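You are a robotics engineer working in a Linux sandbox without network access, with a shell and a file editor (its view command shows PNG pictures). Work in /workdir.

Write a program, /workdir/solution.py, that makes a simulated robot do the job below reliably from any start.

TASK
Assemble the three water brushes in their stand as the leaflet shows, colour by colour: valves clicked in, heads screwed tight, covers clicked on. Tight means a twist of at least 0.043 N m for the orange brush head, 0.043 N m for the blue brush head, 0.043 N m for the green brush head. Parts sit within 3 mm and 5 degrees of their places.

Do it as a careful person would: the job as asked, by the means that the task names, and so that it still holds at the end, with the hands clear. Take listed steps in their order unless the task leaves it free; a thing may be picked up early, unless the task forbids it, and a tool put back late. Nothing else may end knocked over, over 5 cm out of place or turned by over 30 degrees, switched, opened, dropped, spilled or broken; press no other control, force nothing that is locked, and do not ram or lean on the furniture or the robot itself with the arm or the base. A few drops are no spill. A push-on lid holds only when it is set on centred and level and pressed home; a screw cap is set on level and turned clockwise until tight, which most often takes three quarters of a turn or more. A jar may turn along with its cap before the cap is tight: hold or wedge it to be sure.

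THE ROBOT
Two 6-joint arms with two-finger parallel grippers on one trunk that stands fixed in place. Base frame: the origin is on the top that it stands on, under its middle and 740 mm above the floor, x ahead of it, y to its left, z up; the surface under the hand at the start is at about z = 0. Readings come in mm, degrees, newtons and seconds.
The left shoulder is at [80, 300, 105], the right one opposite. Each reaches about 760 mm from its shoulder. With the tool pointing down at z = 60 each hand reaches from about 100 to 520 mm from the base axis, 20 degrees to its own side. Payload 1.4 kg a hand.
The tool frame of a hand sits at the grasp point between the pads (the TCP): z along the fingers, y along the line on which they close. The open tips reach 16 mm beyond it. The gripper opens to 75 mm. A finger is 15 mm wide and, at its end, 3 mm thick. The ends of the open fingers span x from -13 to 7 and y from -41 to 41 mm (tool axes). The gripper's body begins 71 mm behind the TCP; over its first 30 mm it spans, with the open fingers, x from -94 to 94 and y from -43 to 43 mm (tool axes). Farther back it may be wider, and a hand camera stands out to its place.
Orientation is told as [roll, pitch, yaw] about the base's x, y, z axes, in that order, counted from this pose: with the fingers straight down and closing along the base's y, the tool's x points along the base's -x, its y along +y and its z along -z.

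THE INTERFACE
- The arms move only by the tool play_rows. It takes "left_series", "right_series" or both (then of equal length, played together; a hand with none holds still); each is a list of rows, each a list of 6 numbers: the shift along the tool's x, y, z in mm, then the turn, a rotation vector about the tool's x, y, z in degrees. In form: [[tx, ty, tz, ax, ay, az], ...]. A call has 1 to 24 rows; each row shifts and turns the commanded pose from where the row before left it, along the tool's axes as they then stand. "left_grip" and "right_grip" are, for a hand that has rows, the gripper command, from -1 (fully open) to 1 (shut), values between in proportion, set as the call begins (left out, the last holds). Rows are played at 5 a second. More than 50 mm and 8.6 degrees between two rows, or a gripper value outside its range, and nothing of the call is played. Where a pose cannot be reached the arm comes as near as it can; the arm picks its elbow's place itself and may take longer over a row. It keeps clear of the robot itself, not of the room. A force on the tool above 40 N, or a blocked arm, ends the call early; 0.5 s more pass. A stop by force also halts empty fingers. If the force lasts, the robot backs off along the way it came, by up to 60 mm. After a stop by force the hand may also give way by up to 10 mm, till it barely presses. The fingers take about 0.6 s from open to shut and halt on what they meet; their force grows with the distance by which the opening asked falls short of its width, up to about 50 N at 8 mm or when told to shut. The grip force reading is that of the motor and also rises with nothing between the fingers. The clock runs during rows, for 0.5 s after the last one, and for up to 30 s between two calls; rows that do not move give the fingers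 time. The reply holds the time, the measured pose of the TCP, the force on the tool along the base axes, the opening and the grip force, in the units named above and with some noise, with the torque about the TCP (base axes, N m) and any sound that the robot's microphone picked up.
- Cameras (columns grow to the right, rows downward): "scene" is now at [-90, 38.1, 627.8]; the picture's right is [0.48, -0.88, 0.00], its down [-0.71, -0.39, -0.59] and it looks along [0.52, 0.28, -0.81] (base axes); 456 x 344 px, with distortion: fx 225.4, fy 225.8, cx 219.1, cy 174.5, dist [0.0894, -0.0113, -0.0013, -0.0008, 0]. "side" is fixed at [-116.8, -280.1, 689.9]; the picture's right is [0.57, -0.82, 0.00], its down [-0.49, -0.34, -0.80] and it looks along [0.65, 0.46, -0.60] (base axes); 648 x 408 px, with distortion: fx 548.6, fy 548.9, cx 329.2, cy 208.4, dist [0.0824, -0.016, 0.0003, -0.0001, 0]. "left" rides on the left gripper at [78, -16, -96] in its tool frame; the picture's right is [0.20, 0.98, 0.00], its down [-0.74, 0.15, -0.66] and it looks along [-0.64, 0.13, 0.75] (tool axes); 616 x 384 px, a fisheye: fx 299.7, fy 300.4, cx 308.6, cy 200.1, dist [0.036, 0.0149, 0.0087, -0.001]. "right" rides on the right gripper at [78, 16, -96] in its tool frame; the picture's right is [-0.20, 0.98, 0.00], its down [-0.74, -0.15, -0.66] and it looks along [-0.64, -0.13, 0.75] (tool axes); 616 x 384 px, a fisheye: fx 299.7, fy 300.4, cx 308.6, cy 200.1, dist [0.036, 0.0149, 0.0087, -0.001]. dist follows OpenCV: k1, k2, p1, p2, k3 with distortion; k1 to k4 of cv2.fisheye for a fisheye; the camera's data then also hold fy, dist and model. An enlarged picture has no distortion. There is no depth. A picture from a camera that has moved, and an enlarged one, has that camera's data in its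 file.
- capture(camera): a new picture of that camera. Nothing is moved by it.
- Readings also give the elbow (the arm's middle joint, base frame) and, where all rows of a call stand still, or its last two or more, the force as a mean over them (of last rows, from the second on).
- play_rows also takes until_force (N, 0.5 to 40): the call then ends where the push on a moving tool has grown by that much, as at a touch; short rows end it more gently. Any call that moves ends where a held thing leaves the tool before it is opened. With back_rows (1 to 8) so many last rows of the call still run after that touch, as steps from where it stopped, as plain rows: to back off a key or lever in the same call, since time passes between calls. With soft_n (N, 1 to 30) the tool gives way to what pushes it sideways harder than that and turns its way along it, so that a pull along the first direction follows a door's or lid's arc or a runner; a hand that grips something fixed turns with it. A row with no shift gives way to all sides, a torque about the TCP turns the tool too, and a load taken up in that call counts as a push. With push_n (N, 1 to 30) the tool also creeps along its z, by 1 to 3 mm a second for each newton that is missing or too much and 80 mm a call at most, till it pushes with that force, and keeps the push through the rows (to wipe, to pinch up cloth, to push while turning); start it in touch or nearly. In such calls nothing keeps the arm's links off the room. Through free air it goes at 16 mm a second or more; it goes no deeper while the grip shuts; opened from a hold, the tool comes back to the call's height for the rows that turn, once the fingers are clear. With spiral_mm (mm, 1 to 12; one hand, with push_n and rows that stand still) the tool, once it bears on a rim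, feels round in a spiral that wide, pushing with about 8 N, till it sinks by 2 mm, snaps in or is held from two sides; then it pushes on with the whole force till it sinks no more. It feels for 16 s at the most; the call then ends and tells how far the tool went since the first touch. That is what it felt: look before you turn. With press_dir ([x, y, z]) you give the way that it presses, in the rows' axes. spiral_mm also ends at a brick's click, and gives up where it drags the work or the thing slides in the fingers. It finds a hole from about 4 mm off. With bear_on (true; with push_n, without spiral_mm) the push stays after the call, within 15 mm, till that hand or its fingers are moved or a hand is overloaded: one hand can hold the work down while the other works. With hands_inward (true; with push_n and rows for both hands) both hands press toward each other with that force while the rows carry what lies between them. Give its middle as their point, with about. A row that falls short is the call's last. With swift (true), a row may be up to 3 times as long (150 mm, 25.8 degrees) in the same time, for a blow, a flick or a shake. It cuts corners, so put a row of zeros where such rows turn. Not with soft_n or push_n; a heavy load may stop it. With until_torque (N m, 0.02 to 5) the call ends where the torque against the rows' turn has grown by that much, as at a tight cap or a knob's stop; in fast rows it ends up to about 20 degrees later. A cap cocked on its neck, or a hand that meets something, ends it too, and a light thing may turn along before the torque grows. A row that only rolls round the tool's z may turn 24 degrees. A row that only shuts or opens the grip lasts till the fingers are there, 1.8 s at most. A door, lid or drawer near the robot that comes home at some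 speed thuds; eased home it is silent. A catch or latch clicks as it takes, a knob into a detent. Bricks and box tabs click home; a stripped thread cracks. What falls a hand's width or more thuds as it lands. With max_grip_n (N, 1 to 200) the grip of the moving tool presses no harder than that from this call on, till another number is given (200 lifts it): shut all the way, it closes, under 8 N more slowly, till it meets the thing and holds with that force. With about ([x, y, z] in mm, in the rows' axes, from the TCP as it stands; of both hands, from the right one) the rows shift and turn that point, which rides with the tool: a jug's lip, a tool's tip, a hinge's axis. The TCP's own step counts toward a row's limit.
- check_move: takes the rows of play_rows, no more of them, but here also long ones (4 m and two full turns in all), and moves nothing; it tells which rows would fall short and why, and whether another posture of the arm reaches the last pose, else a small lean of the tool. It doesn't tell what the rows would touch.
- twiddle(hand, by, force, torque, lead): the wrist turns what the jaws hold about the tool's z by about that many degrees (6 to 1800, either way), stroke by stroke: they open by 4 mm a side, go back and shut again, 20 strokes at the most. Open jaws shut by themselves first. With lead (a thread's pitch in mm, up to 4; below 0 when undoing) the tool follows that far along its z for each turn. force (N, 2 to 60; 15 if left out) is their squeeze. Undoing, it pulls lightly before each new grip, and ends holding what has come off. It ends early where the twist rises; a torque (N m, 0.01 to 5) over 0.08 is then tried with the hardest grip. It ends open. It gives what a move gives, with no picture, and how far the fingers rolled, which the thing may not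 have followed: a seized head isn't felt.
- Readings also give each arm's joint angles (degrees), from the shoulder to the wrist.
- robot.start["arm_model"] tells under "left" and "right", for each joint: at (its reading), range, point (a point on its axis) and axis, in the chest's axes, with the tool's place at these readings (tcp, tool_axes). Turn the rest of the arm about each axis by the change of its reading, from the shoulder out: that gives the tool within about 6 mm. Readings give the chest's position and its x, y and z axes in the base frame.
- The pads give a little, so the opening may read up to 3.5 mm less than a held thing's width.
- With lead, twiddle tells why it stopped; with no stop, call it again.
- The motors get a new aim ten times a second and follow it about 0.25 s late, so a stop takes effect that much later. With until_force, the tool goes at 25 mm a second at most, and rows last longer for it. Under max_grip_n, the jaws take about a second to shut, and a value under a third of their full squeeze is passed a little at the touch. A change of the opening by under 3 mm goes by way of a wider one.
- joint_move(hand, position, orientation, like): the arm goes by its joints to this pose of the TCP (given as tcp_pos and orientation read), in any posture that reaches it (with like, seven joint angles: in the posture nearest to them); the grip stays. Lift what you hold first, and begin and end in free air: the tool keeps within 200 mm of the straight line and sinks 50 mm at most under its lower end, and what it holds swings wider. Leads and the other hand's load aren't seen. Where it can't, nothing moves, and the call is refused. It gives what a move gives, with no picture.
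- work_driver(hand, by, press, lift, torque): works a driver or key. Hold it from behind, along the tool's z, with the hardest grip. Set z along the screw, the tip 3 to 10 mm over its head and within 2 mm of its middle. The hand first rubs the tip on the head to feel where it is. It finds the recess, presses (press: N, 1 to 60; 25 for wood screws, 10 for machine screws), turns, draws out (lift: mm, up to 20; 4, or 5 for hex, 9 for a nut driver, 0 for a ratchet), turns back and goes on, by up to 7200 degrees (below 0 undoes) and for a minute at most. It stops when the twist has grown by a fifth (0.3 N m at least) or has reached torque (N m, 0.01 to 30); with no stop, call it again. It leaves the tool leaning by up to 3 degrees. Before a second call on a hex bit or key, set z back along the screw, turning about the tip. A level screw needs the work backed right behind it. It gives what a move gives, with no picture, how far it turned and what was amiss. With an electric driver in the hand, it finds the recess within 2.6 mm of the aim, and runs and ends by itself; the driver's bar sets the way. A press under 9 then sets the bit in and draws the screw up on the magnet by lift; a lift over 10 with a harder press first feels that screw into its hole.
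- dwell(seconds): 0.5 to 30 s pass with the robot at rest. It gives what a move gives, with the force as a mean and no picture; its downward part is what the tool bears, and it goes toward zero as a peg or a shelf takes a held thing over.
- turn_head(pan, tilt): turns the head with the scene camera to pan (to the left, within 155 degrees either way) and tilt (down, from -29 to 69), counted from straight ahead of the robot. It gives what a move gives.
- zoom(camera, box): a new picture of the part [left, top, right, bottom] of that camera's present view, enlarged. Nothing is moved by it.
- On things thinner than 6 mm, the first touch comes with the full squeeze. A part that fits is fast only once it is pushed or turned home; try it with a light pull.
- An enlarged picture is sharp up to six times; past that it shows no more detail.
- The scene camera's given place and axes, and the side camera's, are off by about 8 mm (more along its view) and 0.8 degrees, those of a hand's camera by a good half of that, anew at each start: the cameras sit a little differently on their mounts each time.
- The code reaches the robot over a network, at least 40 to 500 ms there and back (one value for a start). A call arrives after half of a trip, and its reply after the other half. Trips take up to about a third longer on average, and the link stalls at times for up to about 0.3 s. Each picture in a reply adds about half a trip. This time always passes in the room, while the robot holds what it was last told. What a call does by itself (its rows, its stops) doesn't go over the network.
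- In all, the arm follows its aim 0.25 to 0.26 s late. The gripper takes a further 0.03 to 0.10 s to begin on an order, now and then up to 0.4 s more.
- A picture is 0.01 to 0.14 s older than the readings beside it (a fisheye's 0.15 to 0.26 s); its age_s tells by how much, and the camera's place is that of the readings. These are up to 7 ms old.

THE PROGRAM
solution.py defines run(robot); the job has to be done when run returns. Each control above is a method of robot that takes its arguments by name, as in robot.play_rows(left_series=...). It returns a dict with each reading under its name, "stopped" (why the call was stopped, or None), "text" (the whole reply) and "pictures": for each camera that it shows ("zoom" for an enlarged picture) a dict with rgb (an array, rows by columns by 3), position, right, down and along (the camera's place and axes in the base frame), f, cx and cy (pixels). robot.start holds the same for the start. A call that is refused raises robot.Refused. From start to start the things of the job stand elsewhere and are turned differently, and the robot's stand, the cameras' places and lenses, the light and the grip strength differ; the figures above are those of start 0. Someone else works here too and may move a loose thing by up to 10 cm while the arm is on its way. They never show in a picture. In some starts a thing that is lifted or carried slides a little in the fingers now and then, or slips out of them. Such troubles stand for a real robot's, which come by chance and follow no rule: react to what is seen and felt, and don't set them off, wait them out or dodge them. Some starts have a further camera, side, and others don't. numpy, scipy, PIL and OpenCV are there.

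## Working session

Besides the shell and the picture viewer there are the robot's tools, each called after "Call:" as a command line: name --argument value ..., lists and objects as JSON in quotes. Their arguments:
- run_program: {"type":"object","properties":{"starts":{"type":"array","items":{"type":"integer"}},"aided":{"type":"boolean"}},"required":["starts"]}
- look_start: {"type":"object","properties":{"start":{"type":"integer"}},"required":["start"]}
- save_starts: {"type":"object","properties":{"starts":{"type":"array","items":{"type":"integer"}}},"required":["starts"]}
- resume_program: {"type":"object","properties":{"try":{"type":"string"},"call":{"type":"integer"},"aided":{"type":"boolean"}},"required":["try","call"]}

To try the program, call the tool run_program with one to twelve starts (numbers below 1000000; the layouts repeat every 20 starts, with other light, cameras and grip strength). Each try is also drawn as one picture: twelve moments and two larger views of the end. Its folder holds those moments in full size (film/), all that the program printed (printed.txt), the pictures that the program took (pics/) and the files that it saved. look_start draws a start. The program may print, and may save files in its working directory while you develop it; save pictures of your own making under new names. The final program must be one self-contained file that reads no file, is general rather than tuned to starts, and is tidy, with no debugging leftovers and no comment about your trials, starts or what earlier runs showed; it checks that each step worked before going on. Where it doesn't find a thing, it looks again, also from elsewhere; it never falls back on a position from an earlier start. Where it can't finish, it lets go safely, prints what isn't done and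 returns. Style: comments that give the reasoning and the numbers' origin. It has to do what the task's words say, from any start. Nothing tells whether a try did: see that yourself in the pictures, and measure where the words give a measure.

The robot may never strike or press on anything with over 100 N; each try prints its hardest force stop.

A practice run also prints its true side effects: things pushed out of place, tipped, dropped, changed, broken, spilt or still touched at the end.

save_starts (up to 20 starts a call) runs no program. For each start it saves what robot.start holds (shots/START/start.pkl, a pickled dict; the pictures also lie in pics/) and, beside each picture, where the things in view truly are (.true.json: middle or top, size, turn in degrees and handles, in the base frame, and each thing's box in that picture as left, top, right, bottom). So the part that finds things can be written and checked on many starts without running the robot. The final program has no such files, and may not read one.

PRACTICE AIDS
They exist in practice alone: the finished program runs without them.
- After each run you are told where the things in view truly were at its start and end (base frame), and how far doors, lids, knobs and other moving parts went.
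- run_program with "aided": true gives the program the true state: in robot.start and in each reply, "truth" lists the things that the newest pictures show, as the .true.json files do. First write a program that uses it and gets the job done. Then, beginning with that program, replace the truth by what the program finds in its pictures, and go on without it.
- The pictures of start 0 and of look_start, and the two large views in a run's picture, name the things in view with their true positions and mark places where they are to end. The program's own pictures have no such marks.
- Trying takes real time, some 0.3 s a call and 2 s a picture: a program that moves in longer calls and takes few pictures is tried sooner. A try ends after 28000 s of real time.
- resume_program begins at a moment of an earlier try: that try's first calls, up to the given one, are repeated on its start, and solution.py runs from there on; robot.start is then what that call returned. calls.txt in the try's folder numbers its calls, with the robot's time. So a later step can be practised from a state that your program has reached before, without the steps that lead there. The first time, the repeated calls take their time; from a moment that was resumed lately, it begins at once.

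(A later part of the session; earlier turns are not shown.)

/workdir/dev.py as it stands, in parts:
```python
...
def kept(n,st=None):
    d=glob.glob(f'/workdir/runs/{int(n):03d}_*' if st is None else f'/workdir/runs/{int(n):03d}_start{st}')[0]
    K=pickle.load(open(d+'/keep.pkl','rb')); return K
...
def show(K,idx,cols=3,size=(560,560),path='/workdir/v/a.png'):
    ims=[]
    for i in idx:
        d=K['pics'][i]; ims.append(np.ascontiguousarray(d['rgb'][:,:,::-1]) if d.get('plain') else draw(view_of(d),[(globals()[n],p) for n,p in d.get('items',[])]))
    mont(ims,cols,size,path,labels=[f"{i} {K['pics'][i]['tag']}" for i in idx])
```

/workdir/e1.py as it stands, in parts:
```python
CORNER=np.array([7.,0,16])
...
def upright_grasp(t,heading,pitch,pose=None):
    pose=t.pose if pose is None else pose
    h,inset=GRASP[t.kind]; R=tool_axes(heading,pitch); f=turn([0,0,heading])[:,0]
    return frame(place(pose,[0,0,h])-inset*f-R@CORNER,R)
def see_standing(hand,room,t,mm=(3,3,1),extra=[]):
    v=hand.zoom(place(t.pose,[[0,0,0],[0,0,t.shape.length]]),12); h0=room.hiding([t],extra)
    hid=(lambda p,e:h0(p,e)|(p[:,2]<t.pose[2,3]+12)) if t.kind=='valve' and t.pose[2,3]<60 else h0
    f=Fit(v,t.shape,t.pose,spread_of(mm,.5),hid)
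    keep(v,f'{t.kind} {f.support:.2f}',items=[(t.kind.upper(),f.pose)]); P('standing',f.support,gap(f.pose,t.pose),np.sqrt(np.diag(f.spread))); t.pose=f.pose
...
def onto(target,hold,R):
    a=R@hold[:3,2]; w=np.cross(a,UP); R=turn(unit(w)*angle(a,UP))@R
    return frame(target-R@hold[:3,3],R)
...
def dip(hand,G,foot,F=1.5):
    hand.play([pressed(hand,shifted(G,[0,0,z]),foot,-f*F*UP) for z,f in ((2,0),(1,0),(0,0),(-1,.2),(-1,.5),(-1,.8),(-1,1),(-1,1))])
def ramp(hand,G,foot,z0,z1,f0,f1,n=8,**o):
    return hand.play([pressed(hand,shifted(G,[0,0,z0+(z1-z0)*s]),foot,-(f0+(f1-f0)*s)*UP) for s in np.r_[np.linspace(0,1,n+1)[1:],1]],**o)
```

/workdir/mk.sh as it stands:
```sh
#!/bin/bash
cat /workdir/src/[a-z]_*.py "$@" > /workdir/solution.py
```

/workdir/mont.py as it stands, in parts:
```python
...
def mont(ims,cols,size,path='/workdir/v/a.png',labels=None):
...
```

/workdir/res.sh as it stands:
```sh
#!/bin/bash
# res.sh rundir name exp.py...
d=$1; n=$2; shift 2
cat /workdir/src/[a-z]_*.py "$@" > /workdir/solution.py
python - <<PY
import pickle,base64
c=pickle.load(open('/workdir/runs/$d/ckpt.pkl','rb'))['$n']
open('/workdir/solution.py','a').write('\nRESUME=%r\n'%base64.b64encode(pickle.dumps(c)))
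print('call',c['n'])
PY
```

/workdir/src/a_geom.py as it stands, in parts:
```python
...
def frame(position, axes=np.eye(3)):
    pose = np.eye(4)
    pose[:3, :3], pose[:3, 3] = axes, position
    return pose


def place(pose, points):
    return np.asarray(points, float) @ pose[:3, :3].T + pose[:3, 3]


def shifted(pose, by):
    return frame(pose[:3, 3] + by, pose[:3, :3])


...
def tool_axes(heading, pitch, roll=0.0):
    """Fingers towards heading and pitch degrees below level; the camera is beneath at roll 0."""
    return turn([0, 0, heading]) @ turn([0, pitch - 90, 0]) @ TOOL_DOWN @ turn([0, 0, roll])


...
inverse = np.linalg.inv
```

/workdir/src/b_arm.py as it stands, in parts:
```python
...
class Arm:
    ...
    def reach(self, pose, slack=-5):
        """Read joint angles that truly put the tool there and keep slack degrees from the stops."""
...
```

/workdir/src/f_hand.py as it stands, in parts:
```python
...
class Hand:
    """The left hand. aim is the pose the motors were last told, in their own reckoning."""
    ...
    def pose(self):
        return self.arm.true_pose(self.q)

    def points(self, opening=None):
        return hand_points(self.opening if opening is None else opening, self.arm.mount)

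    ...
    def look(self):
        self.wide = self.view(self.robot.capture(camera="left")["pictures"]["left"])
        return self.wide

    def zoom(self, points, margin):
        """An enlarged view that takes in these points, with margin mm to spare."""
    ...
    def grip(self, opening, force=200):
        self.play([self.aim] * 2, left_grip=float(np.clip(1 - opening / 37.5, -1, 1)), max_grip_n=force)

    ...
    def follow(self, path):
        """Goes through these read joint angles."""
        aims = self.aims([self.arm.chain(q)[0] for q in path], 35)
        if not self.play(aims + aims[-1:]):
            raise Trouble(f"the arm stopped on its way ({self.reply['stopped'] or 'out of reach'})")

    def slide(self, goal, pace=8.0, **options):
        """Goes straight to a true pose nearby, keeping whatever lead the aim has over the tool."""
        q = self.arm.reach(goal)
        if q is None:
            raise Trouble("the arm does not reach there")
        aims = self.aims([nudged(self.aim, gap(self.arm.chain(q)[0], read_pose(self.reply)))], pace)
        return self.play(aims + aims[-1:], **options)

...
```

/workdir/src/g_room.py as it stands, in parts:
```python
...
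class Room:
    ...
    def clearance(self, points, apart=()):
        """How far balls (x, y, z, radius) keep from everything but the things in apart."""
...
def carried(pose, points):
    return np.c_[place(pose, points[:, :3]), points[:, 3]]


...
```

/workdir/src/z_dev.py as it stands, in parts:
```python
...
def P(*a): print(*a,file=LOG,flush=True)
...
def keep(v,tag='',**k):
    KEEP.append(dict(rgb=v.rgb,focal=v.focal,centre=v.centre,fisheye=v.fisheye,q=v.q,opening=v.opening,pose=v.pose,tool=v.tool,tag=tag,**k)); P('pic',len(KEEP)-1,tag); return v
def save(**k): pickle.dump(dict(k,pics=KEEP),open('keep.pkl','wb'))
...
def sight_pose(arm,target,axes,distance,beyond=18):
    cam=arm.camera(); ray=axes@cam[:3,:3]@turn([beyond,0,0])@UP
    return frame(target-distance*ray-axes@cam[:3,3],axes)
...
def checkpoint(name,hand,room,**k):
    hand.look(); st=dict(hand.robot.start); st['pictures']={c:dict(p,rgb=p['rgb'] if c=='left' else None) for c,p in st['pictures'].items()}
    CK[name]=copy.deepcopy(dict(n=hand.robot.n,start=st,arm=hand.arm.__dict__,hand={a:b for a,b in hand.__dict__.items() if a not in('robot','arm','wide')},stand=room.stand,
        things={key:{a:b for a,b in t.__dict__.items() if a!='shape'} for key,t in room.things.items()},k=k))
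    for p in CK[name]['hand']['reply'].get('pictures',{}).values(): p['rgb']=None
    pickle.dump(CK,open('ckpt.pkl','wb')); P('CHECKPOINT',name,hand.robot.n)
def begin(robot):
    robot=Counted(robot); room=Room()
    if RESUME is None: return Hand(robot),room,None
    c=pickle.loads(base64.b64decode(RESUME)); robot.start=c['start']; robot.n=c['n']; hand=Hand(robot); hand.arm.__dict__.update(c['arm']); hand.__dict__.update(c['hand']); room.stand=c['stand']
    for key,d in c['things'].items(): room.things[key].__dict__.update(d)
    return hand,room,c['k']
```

Call:
resume_program --try "020_start0" --call 62

```text
start 0: the program ran to its end; ended at 329 s after 75 calls; force stops 0; side effects: brushes valve blue is still touched; picture: runs/027_start0/film.png
truly, at the start (base frame, mm): orange brush barrel middle [721.0, 189.0, 22.0], turned 90.0 degrees; blue brush barrel middle [721.0, 129.0, 22.0], turned 90.0 degrees; green brush barrel middle [721.0, 249.0, 22.0], turned 90.0 degrees; orange brush valve middle [335.0, 130.0, 22.0], turned 180.0 degrees; orange brush head middle [270.0, 250.0, 39.0], turned 180.0 degrees; orange bristle cover middle [205.0, 190.0, 33.0], turned 180.0 degrees; blue brush valve middle [335.0, 250.0, 22.0], turned 180.0 degrees; blue brush head middle [270.0, 190.0, 40.0], turned 180.0 degrees; blue bristle cover middle [205.0, 130.0, 33.0], turned 180.0 degrees; green brush valve middle [335.0, 190.0, 22.0], turned 180.0 degrees; green brush head middle [270.0, 130.0, 42.0], turned 180.0 degrees; green bristle cover middle [205.0, 250.0, 33.0], turned 180.0 degrees; water brush stand middle [485.0, 180.0, 29.0], turned 180.0 degrees; brush project board middle [485.0, 160.0, 12.0], turned 180.0 degrees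; water brush leaflet middle [538.0, -149.0, 133.0], turned 178.0 degrees
truly, at the end (base frame, mm): orange brush barrel middle [721.0, 189.0, 22.0], turned 90.0 degrees; blue brush barrel middle [484.0, 181.0, 69.0], turned -85.0 degrees; green brush barrel middle [721.0, 249.0, 22.0], turned 90.0 degrees; orange brush valve middle [335.0, 130.0, 22.0], turned -180.0 degrees; orange brush head middle [270.0, 250.0, 39.0], turned -180.0 degrees; orange bristle cover middle [205.0, 190.0, 33.0], turned 180.0 degrees; blue brush valve middle [483.0, 181.0, 120.0], turned 161.0 degrees; blue brush head middle [270.0, 190.0, 40.0], turned 180.0 degrees; blue bristle cover middle [205.0, 130.0, 33.0], turned 180.0 degrees; green brush valve middle [335.0, 190.0, 22.0], turned -180.0 degrees; green brush head middle [270.0, 130.0, 42.0], turned -180.0 degrees; green bristle cover middle [205.0, 250.0, 33.0], turned 180.0 degrees; water brush stand middle [485.0, 180.0, 29.0], turned 180.0 degrees; brush project board middle [485.0, 160.0, 12.0], turned 180.0 degrees; water brush leaflet middle [538.0, -149.0, 133.0], turned 178.0 degrees
```

```bash
cd /workdir; ls runs | tail -1; grep -vE "^pic" runs/027_start0/log.txt | cut -c1-230 | tail -75
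```

```text
027_start0
   . 218.1  [479.47 187.44 150.81] lead [ 0.5  0.  -0.1] F [0.6, -0.2, 1.1] [0.01, 0.05, 0.02] g 13.7 50.0 
   . 222.0  [480.48 187.84 152.44] lead [ 0.  -0.1 -0.9] F [-1.2, -0.3, 0.3] [-0.02, 0.05, 0.05] g 13.7 50.6 
held 0.9834375481931865 [-0.02 -0.03 -0.    0.01 -0.01  0.01] [0.13 0.15 0.28 0.1  0.07 0.93]
miss [ 1.18 -1.    3.56] 0.23746214647370276 hole [481.52 180.66  45.39]
   . 226.5  [479.87 188.04 150.25] lead [0.4 0.3 0.9] F [0.1, 0.0, -0.3] [0.01, -0.01, 0.0] g 13.7 50.2 
   . 230.4  [479.98 188.43 151.74] lead [0.5 0.1 0.8] F [0.7, 0.9, -0.8] [0.02, 0.04, -0.02] g 13.7 49.9 
held 0.9815224210746242 [-0.01 -0.04  0.07 -0.    0.01  0.02] [0.13 0.16 0.29 0.1  0.07 0.93]
miss [ 0.72 -1.13  2.64] 0.2946388857020245 hole [481.73 181.02  45.39]
   . 234.8  [479.98 188.73 151.44] lead [0.8 0.2 1.2] F [0.7, -0.5, 0.1] [0.02, 0.06, 0.01] g 13.7 49.9 
held 0.979010262443034 [-0.02  0.04 -0.04  0.   -0.01 -0.02] [0.13 0.16 0.29 0.1  0.07 0.94]
miss [ 1.04 -0.59  2.53] 0.28346470238474875 hole [481.52 181.03  45.48]
   . 237.7  [479.62 189.41 144.69] lead [ 0.3  1.3 -3.5] F [-0.5, -0.6, 0.2] [-0.06, -0.04, -0.01] g 13.7 50.2 
RESULT [ 1.04 -0.59  2.53] [-1.55  1.07 -4.25]
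   . 241.0  [479.18 189.7  118.12] lead [ -1.    2.9 -15.6] F [0.5, 0.5, 4.5] [0.03, 0.08, -0.01] g 13.7 50.3 
bottom [ -2.12   1.06 -30.8 ]
   . 243.5  [478.66 189.79 116.28] lead [ -3.8   6.8 -29.1] F [-1.2, 0.2, 6.2] [0.01, 0.05, 0.05] g 13.7 50.1 
bottom [ -2.33   1.59 -32.67]
   . 246.2  [479.03 189.29 118.88] lead [ 1.9 -0.4 -1.5] F [2.0, 1.5, 0.9] [0.07, 0.12, -0.02] g 13.7 49.9 
bottom [ -1.26  -0.98 -29.9 ]
   . 247.6  [480.13 189.09 118.74] lead [ 0.8 -0.2 -1.4] F [-0.1, -0.2, 1.1] [-0.03, 0.04, 0.02] g 31.5 0.0 
   . 249.3  [480.86 189.2  141.88] lead [ 0.  -0.3  5.5] F [0.3, -0.4, -0.9] [0.0, -0.03, 0.03] g 31.5 0.0 
standing 0.8663771277806528 [ 0.23 -0.79  1.42 -0.01 -0.    0.  ] [0.04 0.05 0.19 0.04 0.02 0.5 ]
CHECKPOINT barrel 100
   . 251.4  [480.86 189.2  141.98] lead [ 0.  -0.3  5.4] F [-0.1, -0.2, -0.1] [0.0, 0.01, 0.02] g 24.7 0.0 
   . 257.1  [390.12 200.28 133.47] lead [-0.  -0.2  1.9] F [-0.8, 0.9, -0.5] [-0.06, 0.02, -0.01] g 24.7 0.0 
   . 261.0  [327.   252.76  58.44] lead [ 0.1 -0.9 -0.8] F [0.6, 0.0, 0.5] [0.01, 0.01, 0.0] g 24.7 0.0 
standing 0.951048951048951 [-0.39  0.85 -0.08 -0.03 -0.14 -0.  ] [0.21 0.05 0.14 0.15 0.25 0.5 ]
   . 265.3  [327.67 253.94  52.39] lead [-0.2 -1.  -0.7] F [-0.9, -0.9, 1.2] [0.01, 0.03, 0.03] g 24.7 0.0 
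standing 0.9859154929577465 [-0.13  0.68  0.17  0.09 -0.08  0.  ] [0.2  0.05 0.13 0.16 0.24 0.5 ]
   . 269.2  [326.74 253.57  41.3 ] lead [-0.3 -1.1 -1.1] F [0.7, 0.4, 0.5] [0.04, 0.05, -0.01] g 24.7 0.1 
arrived True
standing 0.9224806201550387 [-0.04 -0.64  0.02  0.24  0.04  0.  ] [0.21 0.06 0.11 0.16 0.24 0.5 ]
   . 270.9  [326.94 253.46  40.89] lead [-0.5 -1.  -0.7] F [0.1, -0.1, 0.7] [0.0, 0.03, -0.01] g 6.8 50.2 
   . 273.2  [325.31 254.03  62.27] lead [ 1.1 -1.5  3. ] F [0.4, -1.4, -2.0] [0.0, -0.05, 0.01] g 6.8 50.1 
held 0.7520661157024794 [-0.52  0.9  -0.53 -0.19  0.24 -0.14] [0.24 0.05 0.15 0.18 0.38 1.  ]
hold [13.17  0.39 31.33] [-0.51 -0.01 -0.86]
   . 279.2  [486.72 182.74 236.93] lead [ 0.4 -2.4  0.2] F [-1.5, 0.6, -1.6] [0.0, -0.05, 0.03] g 6.8 50.1 
   . 280.7  [478.98 183.12 177.38] lead [-1.  -0.5 -2.3] F [-0.4, 0.5, 0.4] [-0.01, 0.03, -0.01] g 6.8 49.8 
held 0.7344713227218643 [-0.16  0.08  0.37 -0.08  0.27  0.03] [0.34 0.16 0.22 0.3  0.54 0.99]
miss [ 0.28  0.19 25.47] 0.48966605935849006 top [482.97 180.91 117.4 ]
   . 285.2  [478.16 183.38 157.88] lead [ 0.2 -1.   2.5] F [0.5, -0.6, 0.3] [-0.02, 0.0, 0.0] g 6.8 50.0 
   . 289.3  [478.48 182.57 159.73] lead [ 0.3 -0.2  3.7] F [0.8, -0.4, 0.9] [0.02, 0.03, -0.01] g 6.8 50.0 
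held 0.7185288758723363 [ 0.06 -0.11 -0.2   0.26 -0.13 -0.15] [0.29 0.14 0.19 0.25 0.46 0.99]
miss [-0.53 -0.79  7.59] 0.6458563662673288 top [482.79 181.55 117.83]
   . 293.6  [478.24 183.67 156.51] lead [ 0.7 -0.3  2.1] F [1.1, 0.0, -0.2] [0.02, 0.01, 0.06] g 6.8 49.8 
   . 297.5  [479.14 183.47 156.79] lead [0.1 0.  1. ] F [0.9, -0.5, 0.8] [-0.01, 0.0, 0.01] g 6.8 49.6 
held 0.759481807984102 [-0.04 -0.07  0.11  0.17  0.   -0.09] [0.26 0.12 0.18 0.22 0.35 0.99]
miss [ 0.29 -0.55  4.65] 0.4130448908306944 top [482.86 181.62 117.65]
   . 302.0  [478.44 183.57 156.  ] lead [0.5 0.2 1. ] F [0.5, -0.9, 0.3] [-0.03, 0.04, -0.03] g 6.8 50.0 
   . 305.9  [478.33 183.9  155.63] lead [0.8 0.3 0.9] F [1.2, -0.6, 0.4] [0.01, -0.01, -0.03] g 6.8 50.2 
held 0.7416147758126976 [ 0.01  0.01 -0.13  0.05 -0.13 -0.04] [0.26 0.12 0.18 0.2  0.37 0.99]
miss [-0.27  0.79  3.41] 0.5778316220037171 top [482.65 181.38 117.8 ]
   . 310.4  [478.12 184.4  154.93] lead [ 1.  -0.6  1.6] F [0.2, 0.2, -1.0] [-0.02, 0.04, 0.0] g 6.8 49.8 
   . 314.3  [478.03 183.8  155.83] lead [ 1.5 -0.7  1.2] F [1.4, 0.5, -0.1] [0.01, 0.0, -0.01] g 6.8 49.1 
CHECKPOINT valve_over 127
   . 316.9  [477.36 184.51 148.87] lead [-1.2 -0.3 -3.4] F [-1.2, -0.1, 0.2] [-0.04, 0.0, 0.02] g 6.8 50.4 
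REL [-1.45  1.05 -2.72]
held 0.8416666666666667 [-0.03 -0.13 -0.03  0.3  -0.2  -0.17] [0.23 0.1  0.16 0.18 0.31 0.99]
miss [ 0.54 -0.19 -2.6 ] 1.917220395594802 top [480.24 182.58 117.09]
   . 319.9  [478.73 184.41 146.14] lead [ -6.4   1.1 -10. ] F [0.8, -0.9, 4.3] [0.03, 0.03, 0.06] g 6.8 49.8 
REL 3 [ 2.46 -0.24 -4.72]
held 0.7416666666666667 [ 0.1  -0.17 -0.12  0.35  0.02 -0.19] [0.25 0.11 0.16 0.21 0.39 0.99]
miss [ 0.97 -0.39 -5.1 ] 1.8560304812991024 top [481.18 181.99 116.82]
   . 323.0  [477.8  184.32 143.35] lead [-10.8   2.9 -17.8] F [0.3, 0.6, 4.4] [0.01, -0.02, 0.0] g 6.8 49.9 
REL 5 [ 0.51  0.23 -7.25]
held 0.7377049180327869 [ 0.11 -0.19 -0.1   0.36  0.02 -0.18] [0.23 0.1  0.15 0.21 0.38 0.99]
miss [ 0.83 -0.32 -7.52] 2.1420357392761256 top [480.48 182.32 116.41]
   . 326.0  [477.37 184.23 140.95] lead [-18.8   5.7 -29.6] F [0.0, 0.2, 6.5] [0.03, 0.01, 0.02] g 6.8 50.2 
REL 8 [ 0.79 -0.17 -9.25]
held 0.7333333333333333 [ 0.21 -0.21 -0.24  0.43  0.19 -0.23] [0.21 0.1  0.15 0.21 0.31 0.99]
miss [ 1.05 -0.44 -9.18] 2.174212690593235 top [480.08 182.68 115.93]
   . 329.0  [476.21 185.24 136.01] lead [-29.6   8.5 -41.2] F [-1.1, -0.1, 9.4] [-0.05, -0.11, 0.01] g 6.8 50.2 heard: snap
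REL 12 [ -0.28   0.64 -13.75]
held 0.6416666666666667 [ 0.09 -0.06 -0.16  0.06 -0.06 -0.02] [0.22 0.1  0.14 0.21 0.35 0.99]
miss [  0.95  -0.27 -13.03] 2.5108757302577076 top [478.96 183.7  114.81]
```

```bash
cd /workdir; python -c "
from dev import *
K=kept(27); n=len(K['pics']); print([(i,p['tag']) for i,p in enumerate(K['pics'])]); show(K,[n-15,n-14,n-12,n-11,n-8,n-6,n-3,n-1],4,(480,480))"
```

```text
[(0, '48.0 0.98'), (1, 'over 0.97 0.77'), (2, 'over 0.98 0.82'), (3, 'over 0.97 0.82'), (4, 'over 0.98 0.82'), (5, 'over 0.97 0.74'), (6, 'over 0.97 0.79'), (7, 'over 0.97 0.80'), (8, 'over 0.98 0.76'), (9, 'over 0.98 0.76'), (10, 'over 0.98 0.81'), (11, 'barrel 0.87'), (12, 'valve 0.95'), (13, 'valve 0.99'), (14, 'valve 0.92'), (15, 'held 0.75'), (16, 'wide'), (17, 'both 0.73 0.96'), (18, 'both 0.72 0.93'), (19, 'both 0.76 0.93'), (20, 'both 0.74 0.92'), (21, 'both 0.84 0.91'), (22, 'both 0.74 0.87'), (23, 'both 0.74 0.88'), (24, 'both 0.73 0.86'), (25, 'both 0.64 0.87')]
```

View /workdir/v/a.png

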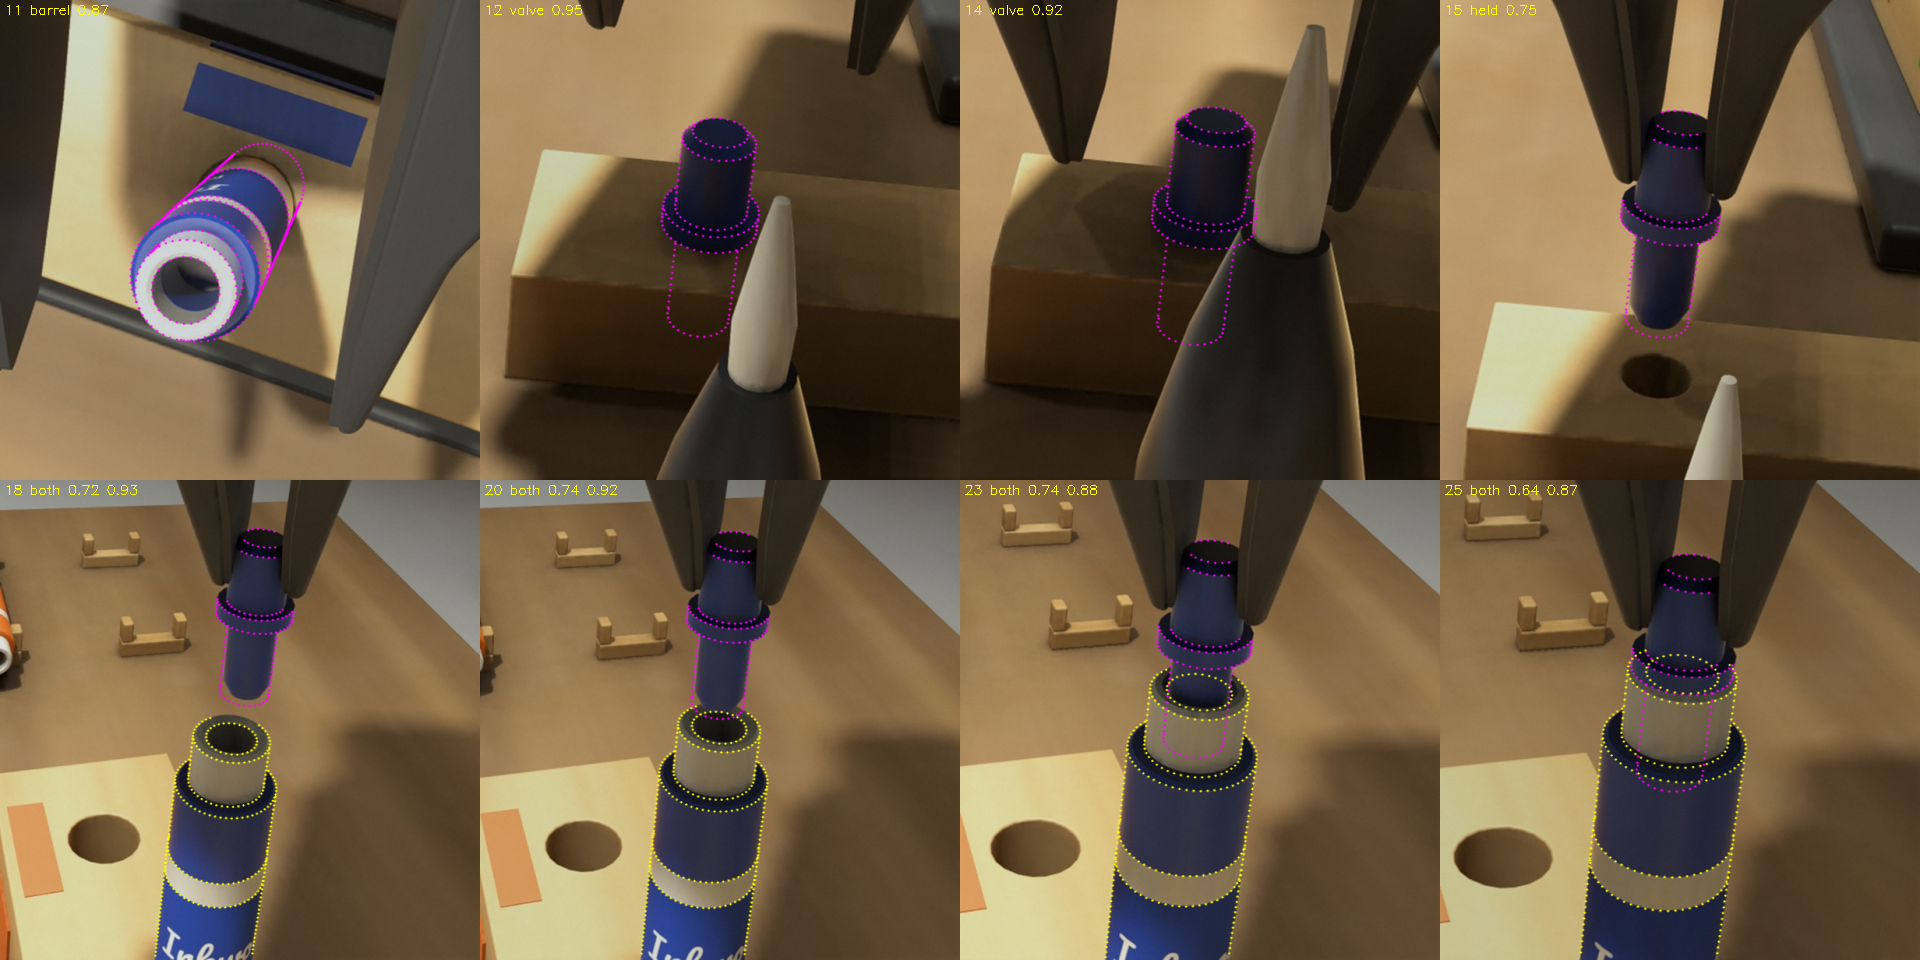

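```bash
cd /workdir; cat dims.py t7.py
```

```text
from dev import *
def fitdims(make,d0,obs,prior,hid=None,its=4,spread=spread_of(1.5,.4)):
    d=dict(d0); names=list(d); poses=[p for v,p in obs]
    for it in range(its):
        sh=make(**d); H=0;g=0; sup=[]
        for k,(v,p) in enumerate(obs):
            f=Fit(v,sh,p,spread,hid(p) if hid else None); poses[k]=f.pose; sup.append(round(float(f.support),2))
            P,T,ok=sh.outline(f.pose,v.eye); ok&=v.shows(P)
            if hid: ok&=~hid(p)(P,v.eye)
            u=v.project(P[ok]); way=(v.project(P[ok]+.1*T[ok])-u)*10; n=unit(way)[:,::-1]*[-1,1]; e,cl=v.edges(u,n,4 if it<its-2 else 2.5)
            J=[((v.project(sh.outline(nudged(f.pose,1e-3*x),v.eye)[0][ok])-u)*n).sum(1)/1e-3 for x in np.eye(6)]
            for nm in names:
                P2=make(**dict(d,**{nm:d[nm]+1e-5})).outline(f.pose,v.eye)[0]
                J.append(((v.project(P2[ok])-u)*n).sum(1)/1e-5 if len(P2)==len(P) else 0*e)
            J=np.array(J).T; w=np.minimum(np.linalg.norm(way,axis=1)/4,1)*cl/(1+(e/(2 if it<its-2 else 1))**2); A=J.T@(w[:,None]*J); b=J.T@(w*e)
            Si=np.linalg.inv(spread); A[:6,:6]+=Si; b[:6]-=Si@gap(f.pose,p); Kk=A[6:,:6]@np.linalg.inv(A[:6,:6])
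            H=H+A[6:,6:]-Kk@A[:6,6:]; g=g+b[6:]-Kk@b[:6]
        pr=np.array([prior.get(nm,1.) for nm in names])**-2.
        st=np.linalg.solve(H+np.diag(pr),g-pr*np.array([d[nm]-d0[nm] for nm in names]))
        d={nm:d[nm]+s for nm,s in zip(names,st)}
    print(sup); print({k:round(float(x),2) for k,x in d.items()})
    return make(**d),poses
def obs(runs,word):
    o=[]
    for K in runs:
        for d in K['pics']:
            if word in d['tag'] and d.get('items'): o.append((view_of(d),d['items'][0][1]))
    return o
def crop(v,sh,p,scale=2,size=620,hid=None):
    im=draw(v,[(sh,p)],scale,hid); u=v.project(sh.outline(p,v.eye)[0]); c=(v.size-1-(u.min(0)+u.max(0))/2)*scale
    x,y=np.clip(c-size/2,0,v.size*scale-size).astype(int); return im[y:y+size,x:x+size]
from dims import *
e=.0137
O=obs([kept(13,1),kept(12,9)],'barrel')+obs([kept(14),kept(17)],'lying')
K=kept(17)
for i in (19,):
    d=K['pics'][i]; v=view_of(d); g=d['items'][0][1]; T=v.tool
    O.append((v,Fit(v,BARREL,g,spread_of([3,1.5,3],[1,5,1],T[:3,:3],place(T,[7,0,16])-g[:3,3])).pose))
sh,ps=fitdims(lambda r,l0,l1,b0,b1,rn,top,rb,rc,bot:Round([(0,b0,r,r),(b0,b1,rc,rc),(b1,b1+.5,rc,rc-.5),(b1+.5,top,rn,rn),(top,top+.5,rn,rn-.5)],[(bot,r),(l0,r),(l1,r),(b0,rc),(b1,rc),(b1+.5,rn),(top,rn)],[(top,rb)]),dict(r=7.5+e,l0=46+e,l1=80+e,b0=84+e,b1=95.5+2*e,rn=5.5+e,top=103.5+e,rb=3.65+e,rc=7.5+e,bot=.5),O,dict(top=.01,bot=.3),spread=spread_of(2.5,.6))
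mont([crop(v,sh,p,1,616) for (v,_),p in zip(O,ps)][-8:],4,(480,480))
```

```bash
cd /workdir; cat > x8.py <<'E'
def run(robot):
    hand,room,K=begin(robot); arm=hand.arm
    try:
        hold=K['hold']; b=room.things['blue','barrel']; t=room.things['blue','valve']
        top=lambda: place(b.pose,[0,0,104]); foot=hold[:3,3]; G=onto(top(),hold,tool_axes(-30,60)); rel=lambda: place(hand.pose,foot)-top()
        dip(hand,G,foot); P('REL',rel()); ramp(hand,G,foot,-1,-13,1.5,14,20); P('REL',rel()); ramp(hand,G,foot,-13,-12,14,0,8); P('REL',rel())
        hand.grip(25); hand.slide(shifted(hand.pose,[0,0,25]),4); see_standing(hand,room,b,(1,1,1)); t.pose=b.pose@frame([0,0,91.6]); see_standing(hand,room,t,(.5,.5,1)); P('valve in barrel',(inverse(b.pose)@t.pose)[:3,3])
        checkpoint('valve',hand,room)
        t=room.things['blue','head']; 
        for h in (-90,-60,-30,0,30,60,90,120):
            for p in (45,50,55,60):
                G=upright_grasp(t,h,p); q=arm.reach(G,2); P('opt',h,p,q is not None,room.clearance(carried(G,hand.points(30)),[t]))
        for h in (-90,-75,-60,-30,0,30,60,90,120):
            P('optst',h,[None if (q:=arm.reach(frame(top()-tool_axes(h,p)@CORNER,tool_axes(h,p)),2)) is None else round(room.clearance(carried(frame(top()-tool_axes(h,p)@CORNER,tool_axes(h,p)),hand.points(30)),[b,room.things['blue','valve']])) for p in (45,50,55,60)])
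    finally: save()
E
./res.sh 027_start0 valve_over e1.py x8.py
```

```text
call 127
```

Call:
resume_program --try "027_start0" --call 127

```text
start 0: the program ran to its end; ended at 329 s after 8 calls; force stops 0; side effects: none; picture: runs/028_start0/film.png
truly, at the start (base frame, mm): orange brush barrel middle [721.0, 189.0, 22.0], turned 90.0 degrees; blue brush barrel middle [721.0, 129.0, 22.0], turned 90.0 degrees; green brush barrel middle [721.0, 249.0, 22.0], turned 90.0 degrees; orange brush valve middle [335.0, 130.0, 22.0], turned 180.0 degrees; orange brush head middle [270.0, 250.0, 39.0], turned 180.0 degrees; orange bristle cover middle [205.0, 190.0, 33.0], turned 180.0 degrees; blue brush valve middle [335.0, 250.0, 22.0], turned 180.0 degrees; blue brush head middle [270.0, 190.0, 40.0], turned 180.0 degrees; blue bristle cover middle [205.0, 130.0, 33.0], turned 180.0 degrees; green brush valve middle [335.0, 190.0, 22.0], turned 180.0 degrees; green brush head middle [270.0, 130.0, 42.0], turned 180.0 degrees; green bristle cover middle [205.0, 250.0, 33.0], turned 180.0 degrees; water brush stand middle [485.0, 180.0, 29.0], turned 180.0 degrees; brush project board middle [485.0, 160.0, 12.0], turned 180.0 degrees; water brush leaflet middle [538.0, -149.0, 133.0], turned 178.0 degrees
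truly, at the end (base frame, mm): orange brush barrel middle [721.0, 189.0, 22.0], turned 90.0 degrees; blue brush barrel middle [485.0, 180.0, 69.0], turned -85.0 degrees; green brush barrel middle [721.0, 249.0, 22.0], turned 90.0 degrees; orange brush valve middle [335.0, 130.0, 22.0], turned -180.0 degrees; orange brush head middle [270.0, 250.0, 39.0], turned -180.0 degrees; orange bristle cover middle [205.0, 190.0, 33.0], turned 180.0 degrees; blue brush valve middle [485.0, 180.0, 121.0], turned 161.0 degrees; blue brush head middle [270.0, 190.0, 40.0], turned 180.0 degrees; blue bristle cover middle [205.0, 130.0, 33.0], turned 180.0 degrees; green brush valve middle [335.0, 190.0, 22.0], turned -180.0 degrees; green brush head middle [270.0, 130.0, 42.0], turned -180.0 degrees; green bristle cover middle [205.0, 250.0, 33.0], turned 180.0 degrees; water brush stand middle [485.0, 180.0, 29.0], turned 180.0 degrees; brush project board middle [485.0, 160.0, 12.0], turned 180.0 degrees; water brush leaflet middle [538.0, -149.0, 133.0], turned 178.0 degrees
```

```bash
cd /workdir; grep -vE "^pic" runs/028_start0/log.txt | cut -c1-200 | tail -75
```

```text
   . 0.0  [393.33 296.14 108.44] lead  F [-0.4, 0.1, 0.7] [0.0, 0.02, -0.03] g 74.9 0.0 
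   . 316.9  [478.05 183.81 148.64] lead [-1.9  0.4 -3.2] F [0.6, 0.6, 2.1] [0.03, 0.04, -0.01] g 6.8 49.7 
REL [-0.59  0.29 -2.93]
   . 321.9  [475.91 184.35 135.09] lead [-35.6  11.4 -49.5] F [-0.2, 0.2, 12.2] [-0.03, -0.06, 0.0] g 6.8 50.2 heard: snap
REL [ -3.13   0.96 -16.53]
   . 324.4  [479.07 182.45 139.18] lead [0.7 0.6 1.7] F [-0.1, -0.4, -0.3] [0.01, -0.04, -0.01] g 6.8 50.0 
REL [  0.65  -1.15 -12.36]
   . 325.6  [479.16 182.75 139.18] lead [0.6 0.3 1.7] F [-0.2, 0.3, -0.5] [0.02, 0.02, -0.04] g 24.7 0.0 
   . 327.9  [479.45 182.47 165.11] lead [0.4 0.5 0.7] F [-0.3, 0.1, -0.4] [0.0, 0.01, -0.04] g 24.7 0.1 
standing 0.8045844586318863 [-0.08 -0.67 -0.13 -0.11  0.07 -0.  ] [0.11 0.06 0.21 0.05 0.11 0.5 ]
standing 0.9827586206896551 [ 0.67 -0.34 -0.7  -0.16  0.08 -0.  ] [0.21 0.1  0.16 0.18 0.24 0.5 ]
valve in barrel [ 0.67 -0.34 90.9 ]
CHECKPOINT valve 135
opt -90 45 True -0.7035354437183372
opt -90 50 True 3.8397870913354524
opt -90 55 True 5.889028805010234
opt -90 60 True 5.889028805010234
opt -60 45 True 0.31688405079368565
opt -60 50 True 2.09822460463743
opt -60 55 True 3.8083542409838365
opt -60 60 True 5.889028805010234
opt -30 45 True 2.3698906496934016
opt -30 50 True 5.889028805010234
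opt -30 55 True 5.889028805010234
opt -30 60 True 5.889028805010234
opt 0 45 True 5.889028805010234
opt 0 50 True 5.889028805010234
opt 0 55 True 5.889028805010234
opt 0 60 True 5.889028805010234
opt 30 45 True 2.391592871345159
opt 30 50 True 5.889028805010234
opt 30 55 True 5.889028805010234
opt 30 60 True 5.889028805010234
opt 60 45 False 0.3217198610991918
opt 60 50 True 2.060078094623927
opt 60 55 True 3.770202695221087
opt 60 60 True 5.889028805010234
opt 90 45 False -0.7035354437183372
opt 90 50 False 3.8397870913354524
opt 90 55 False 5.889028805010234
opt 90 60 False 5.889028805010234
opt 120 45 False 0.31688405079370696
opt 120 50 False 2.0982246046373145
opt 120 55 False 3.8083542409837796
opt 120 60 False 5.889028805010234
optst -90 [72, 72, 72, 72]
optst -75 [72, 72, 72, 72]
optst -60 [72, 72, 72, 72]
optst -30 [72, 72, 72, 72]
optst 0 [72, 72, 72, 72]
optst 30 [72, 72, 72, 72]
optst 60 [72, 72, 72, 72]
optst 90 [None, None, None, None]
optst 120 [None, None, None, None]
```

```bash
cd /workdir; ls v pics | head -40; cat > x9.py <<'E'
def run(robot):
    r=robot.turn_head(pan=-14,tilt=38)
    c=robot.capture(camera='scene')['pictures']['scene']
    X=(np.array([538,-149,133])-c['position'])@np.c_[c['right'],c['down'],c['along']]; u=X[:2]/X[2]*c['f']+[c['cx'],c['cy']]
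    h=Hand(robot); 
    T=frame([520,60,200],tool_axes(-90,25,180)); T=sight_pose(h.arm,np.array([538,-149,133.]),tool_axes(-90,50,0),260,0); q=h.arm.reach(T); P(T,q)
    h.follow([h.arm.reach(shifted(h.pose,[0,0,150])),q]); v=keep(h.look(),'leaflet'); 
    for dx in (-80,80): keep(h.zoom(np.array([[538+dx,-149,133.]]),100),'z')
    save()
E
./mk.sh e1.py x9.py
```

```text
pics:

v:
a.png
all_left.png
all_scene.png
all_side.png
b.png
```

Call:
run_program --starts '[0]'

```text
start 0: the program crashed; ended at 2 s after 2 calls; force stops 0; side effects: none; picture: runs/029_start0/film.png
truly, at the start (base frame, mm): orange brush barrel middle [721.0, 189.0, 22.0], turned 90.0 degrees; blue brush barrel middle [721.0, 129.0, 22.0], turned 90.0 degrees; green brush barrel middle [721.0, 249.0, 22.0], turned 90.0 degrees; orange brush valve middle [335.0, 130.0, 22.0], turned 180.0 degrees; orange brush head middle [270.0, 250.0, 39.0], turned 180.0 degrees; orange bristle cover middle [205.0, 190.0, 33.0], turned 180.0 degrees; blue brush valve middle [335.0, 250.0, 22.0], turned 180.0 degrees; blue brush head middle [270.0, 190.0, 40.0], turned 180.0 degrees; blue bristle cover middle [205.0, 130.0, 33.0], turned 180.0 degrees; green brush valve middle [335.0, 190.0, 22.0], turned 180.0 degrees; green brush head middle [270.0, 130.0, 42.0], turned 180.0 degrees; green bristle cover middle [205.0, 250.0, 33.0], turned 180.0 degrees; water brush stand middle [485.0, 180.0, 29.0], turned 180.0 degrees; brush project board middle [485.0, 160.0, 12.0], turned 180.0 degrees; water brush leaflet middle [538.0, -149.0, 133.0], turned 178.0 degrees
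truly, at the end (base frame, mm): orange brush barrel middle [721.0, 189.0, 22.0], turned 90.0 degrees; blue brush barrel middle [721.0, 129.0, 22.0], turned 90.0 degrees; green brush barrel middle [721.0, 249.0, 22.0], turned 90.0 degrees; orange brush valve middle [335.0, 130.0, 22.0], turned 180.0 degrees; orange brush head middle [270.0, 250.0, 39.0], turned 180.0 degrees; orange bristle cover middle [205.0, 190.0, 33.0], turned 180.0 degrees; blue brush valve middle [335.0, 250.0, 22.0], turned 180.0 degrees; blue brush head middle [270.0, 190.0, 40.0], turned 180.0 degrees; blue bristle cover middle [205.0, 130.0, 33.0], turned 180.0 degrees; green brush valve middle [335.0, 190.0, 22.0], turned 180.0 degrees; green brush head middle [270.0, 130.0, 42.0], turned 180.0 degrees; green bristle cover middle [205.0, 250.0, 33.0], turned 180.0 degrees; water brush stand middle [485.0, 180.0, 29.0], turned 180.0 degrees; brush project board middle [485.0, 160.0, 12.0], turned 180.0 degrees; water brush leaflet middle [538.0, -149.0, 133.0], turned 178.0 degrees
Traceback (most recent call last):
  File "solution.py", line 925, in run
    h.follow([h.arm.reach(shifted(h.pose,[0,0,150])),q]); v=keep(h.look(),'leaflet');
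    ~~~~~~~~^^^^^^^^^^^^^^^^^^^^^^^^^^^^^^^^^^^^^^^^^^^^
  File "solution.py", line 618, in follow
    aims = self.aims([self.arm.chain(q)[0] for q in path], 35)
                      ~~~~~~~~~~~~~~^^^
  File "solution.py", line 111, in chain
    for point, axis, by in zip(self.points, self.axes, q - self.zero):
                                                       ~~^~~~~~~~~~~
TypeError: unsupported operand type(s) for -: 'NoneType' and 'float'
```

```bash
cd /workdir; python -c "
from dev import *
K=kept(29); show(K,[2,1],2,(700,700))"
```

```text
Traceback (most recent call last):
  File "<string>", line 3, in <module>
    K=kept(29); show(K,[2,1],2,(700,700))
  File "/workdir/dev.py", line 19, in kept
    K=pickle.load(open(d+'/keep.pkl','rb')); return K
                  ~~~~^^^^^^^^^^^^^^^^^^^^
FileNotFoundError: [Errno 2] No such file or directory: '/workdir/runs/029_start0/keep.pkl'
```

View /workdir/v/a.png

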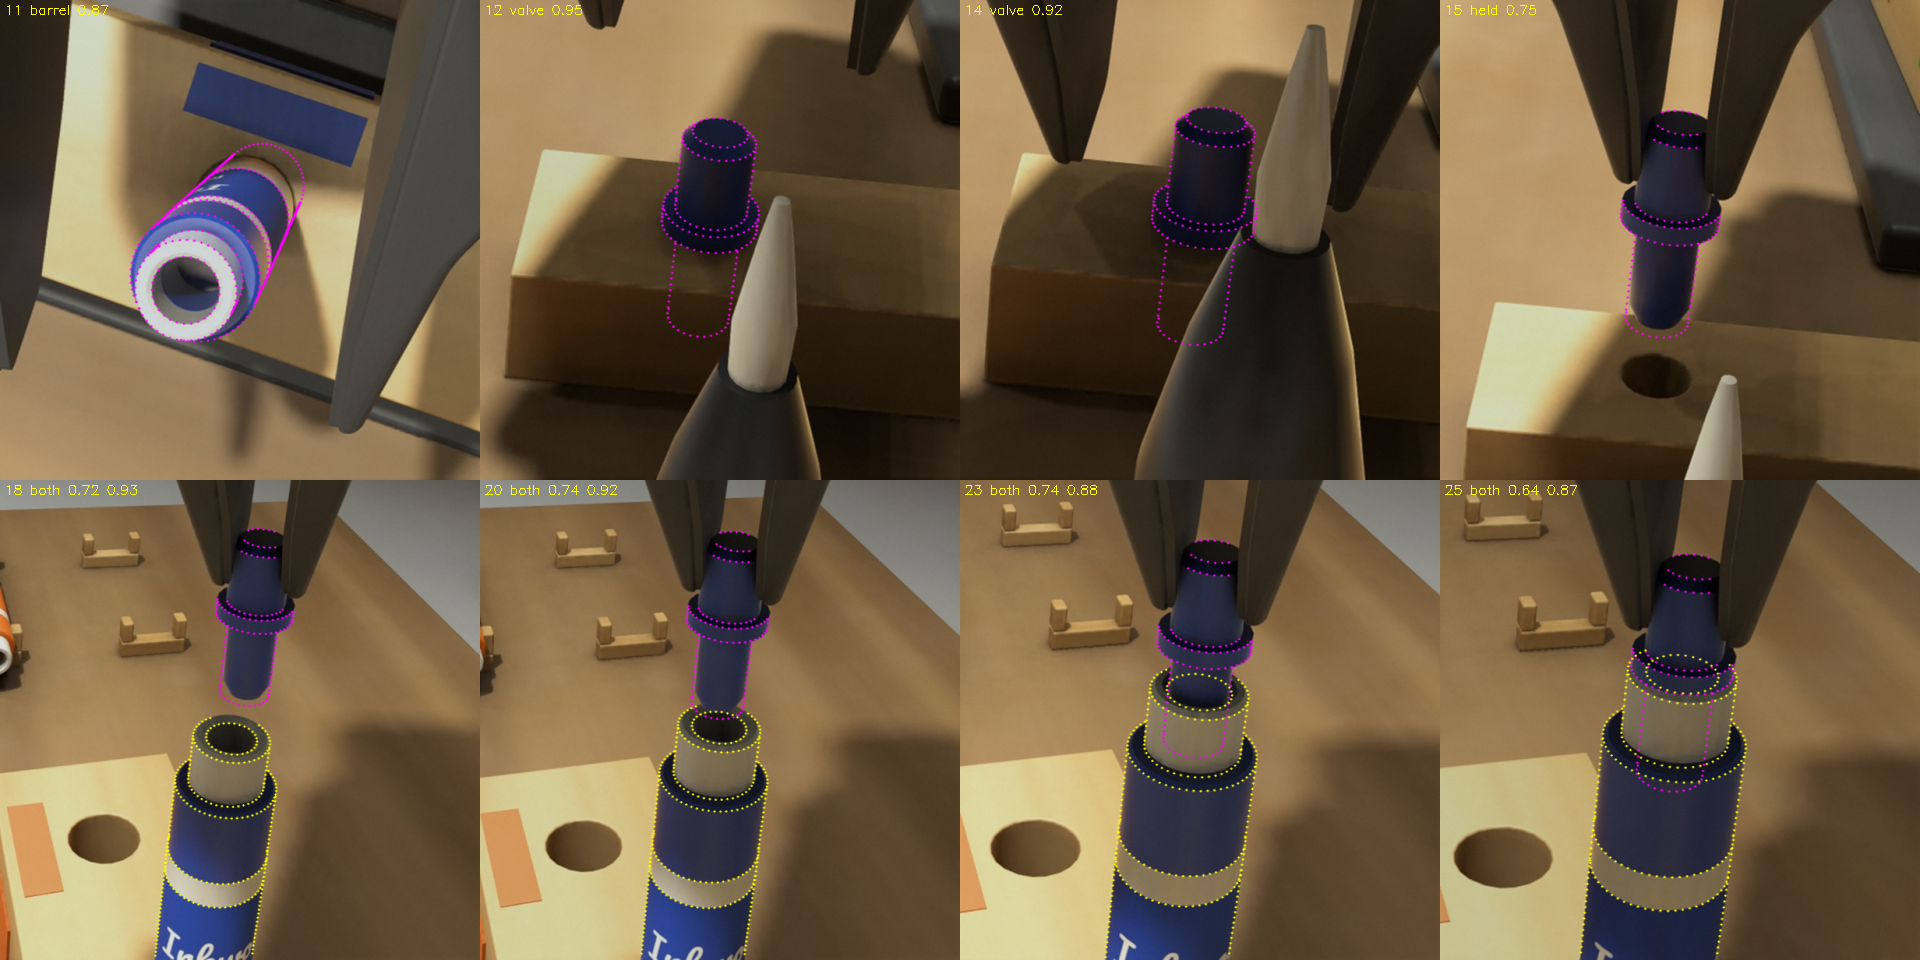

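```bash
cd /workdir; ls runs/00[1-4]*/pics | head -60
```

```text
runs/002_start1/pics:
000_left.json
000_left.png
000_right.json
000_right.png
000_scene.json
000_scene.png
000_side.json
000_side.png

runs/003_start0/pics:
000_left.json
000_left.png
000_right.json
000_right.png
000_scene.json
000_scene.png
000_side.json
000_side.png
001_zoom.json
001_zoom.png
002_zoom.json
002_zoom.png
003_zoom.json
003_zoom.png
004_zoom.json
004_zoom.png
005_zoom.json
005_zoom.png

runs/004_start0/pics:
000_left.json
000_left.png
000_right.json
000_right.png
000_scene.json
000_scene.png
000_side.json
000_side.png
010_left.json
010_left.png
011_zoom.json
011_zoom.png
012_zoom.json
012_zoom.png
013_zoom.json
013_zoom.png
```

```bash
cd /workdir; python -c "
from mont import *
f=sorted(glob.glob('runs/003_start0/pics/*zoom.png'))+sorted(glob.glob('runs/004_start0/pics/*zoom.png'))
mont([cv2.imread(x) for x in f],4,(400,300),labels=f)"
```

```text
(no output)
```

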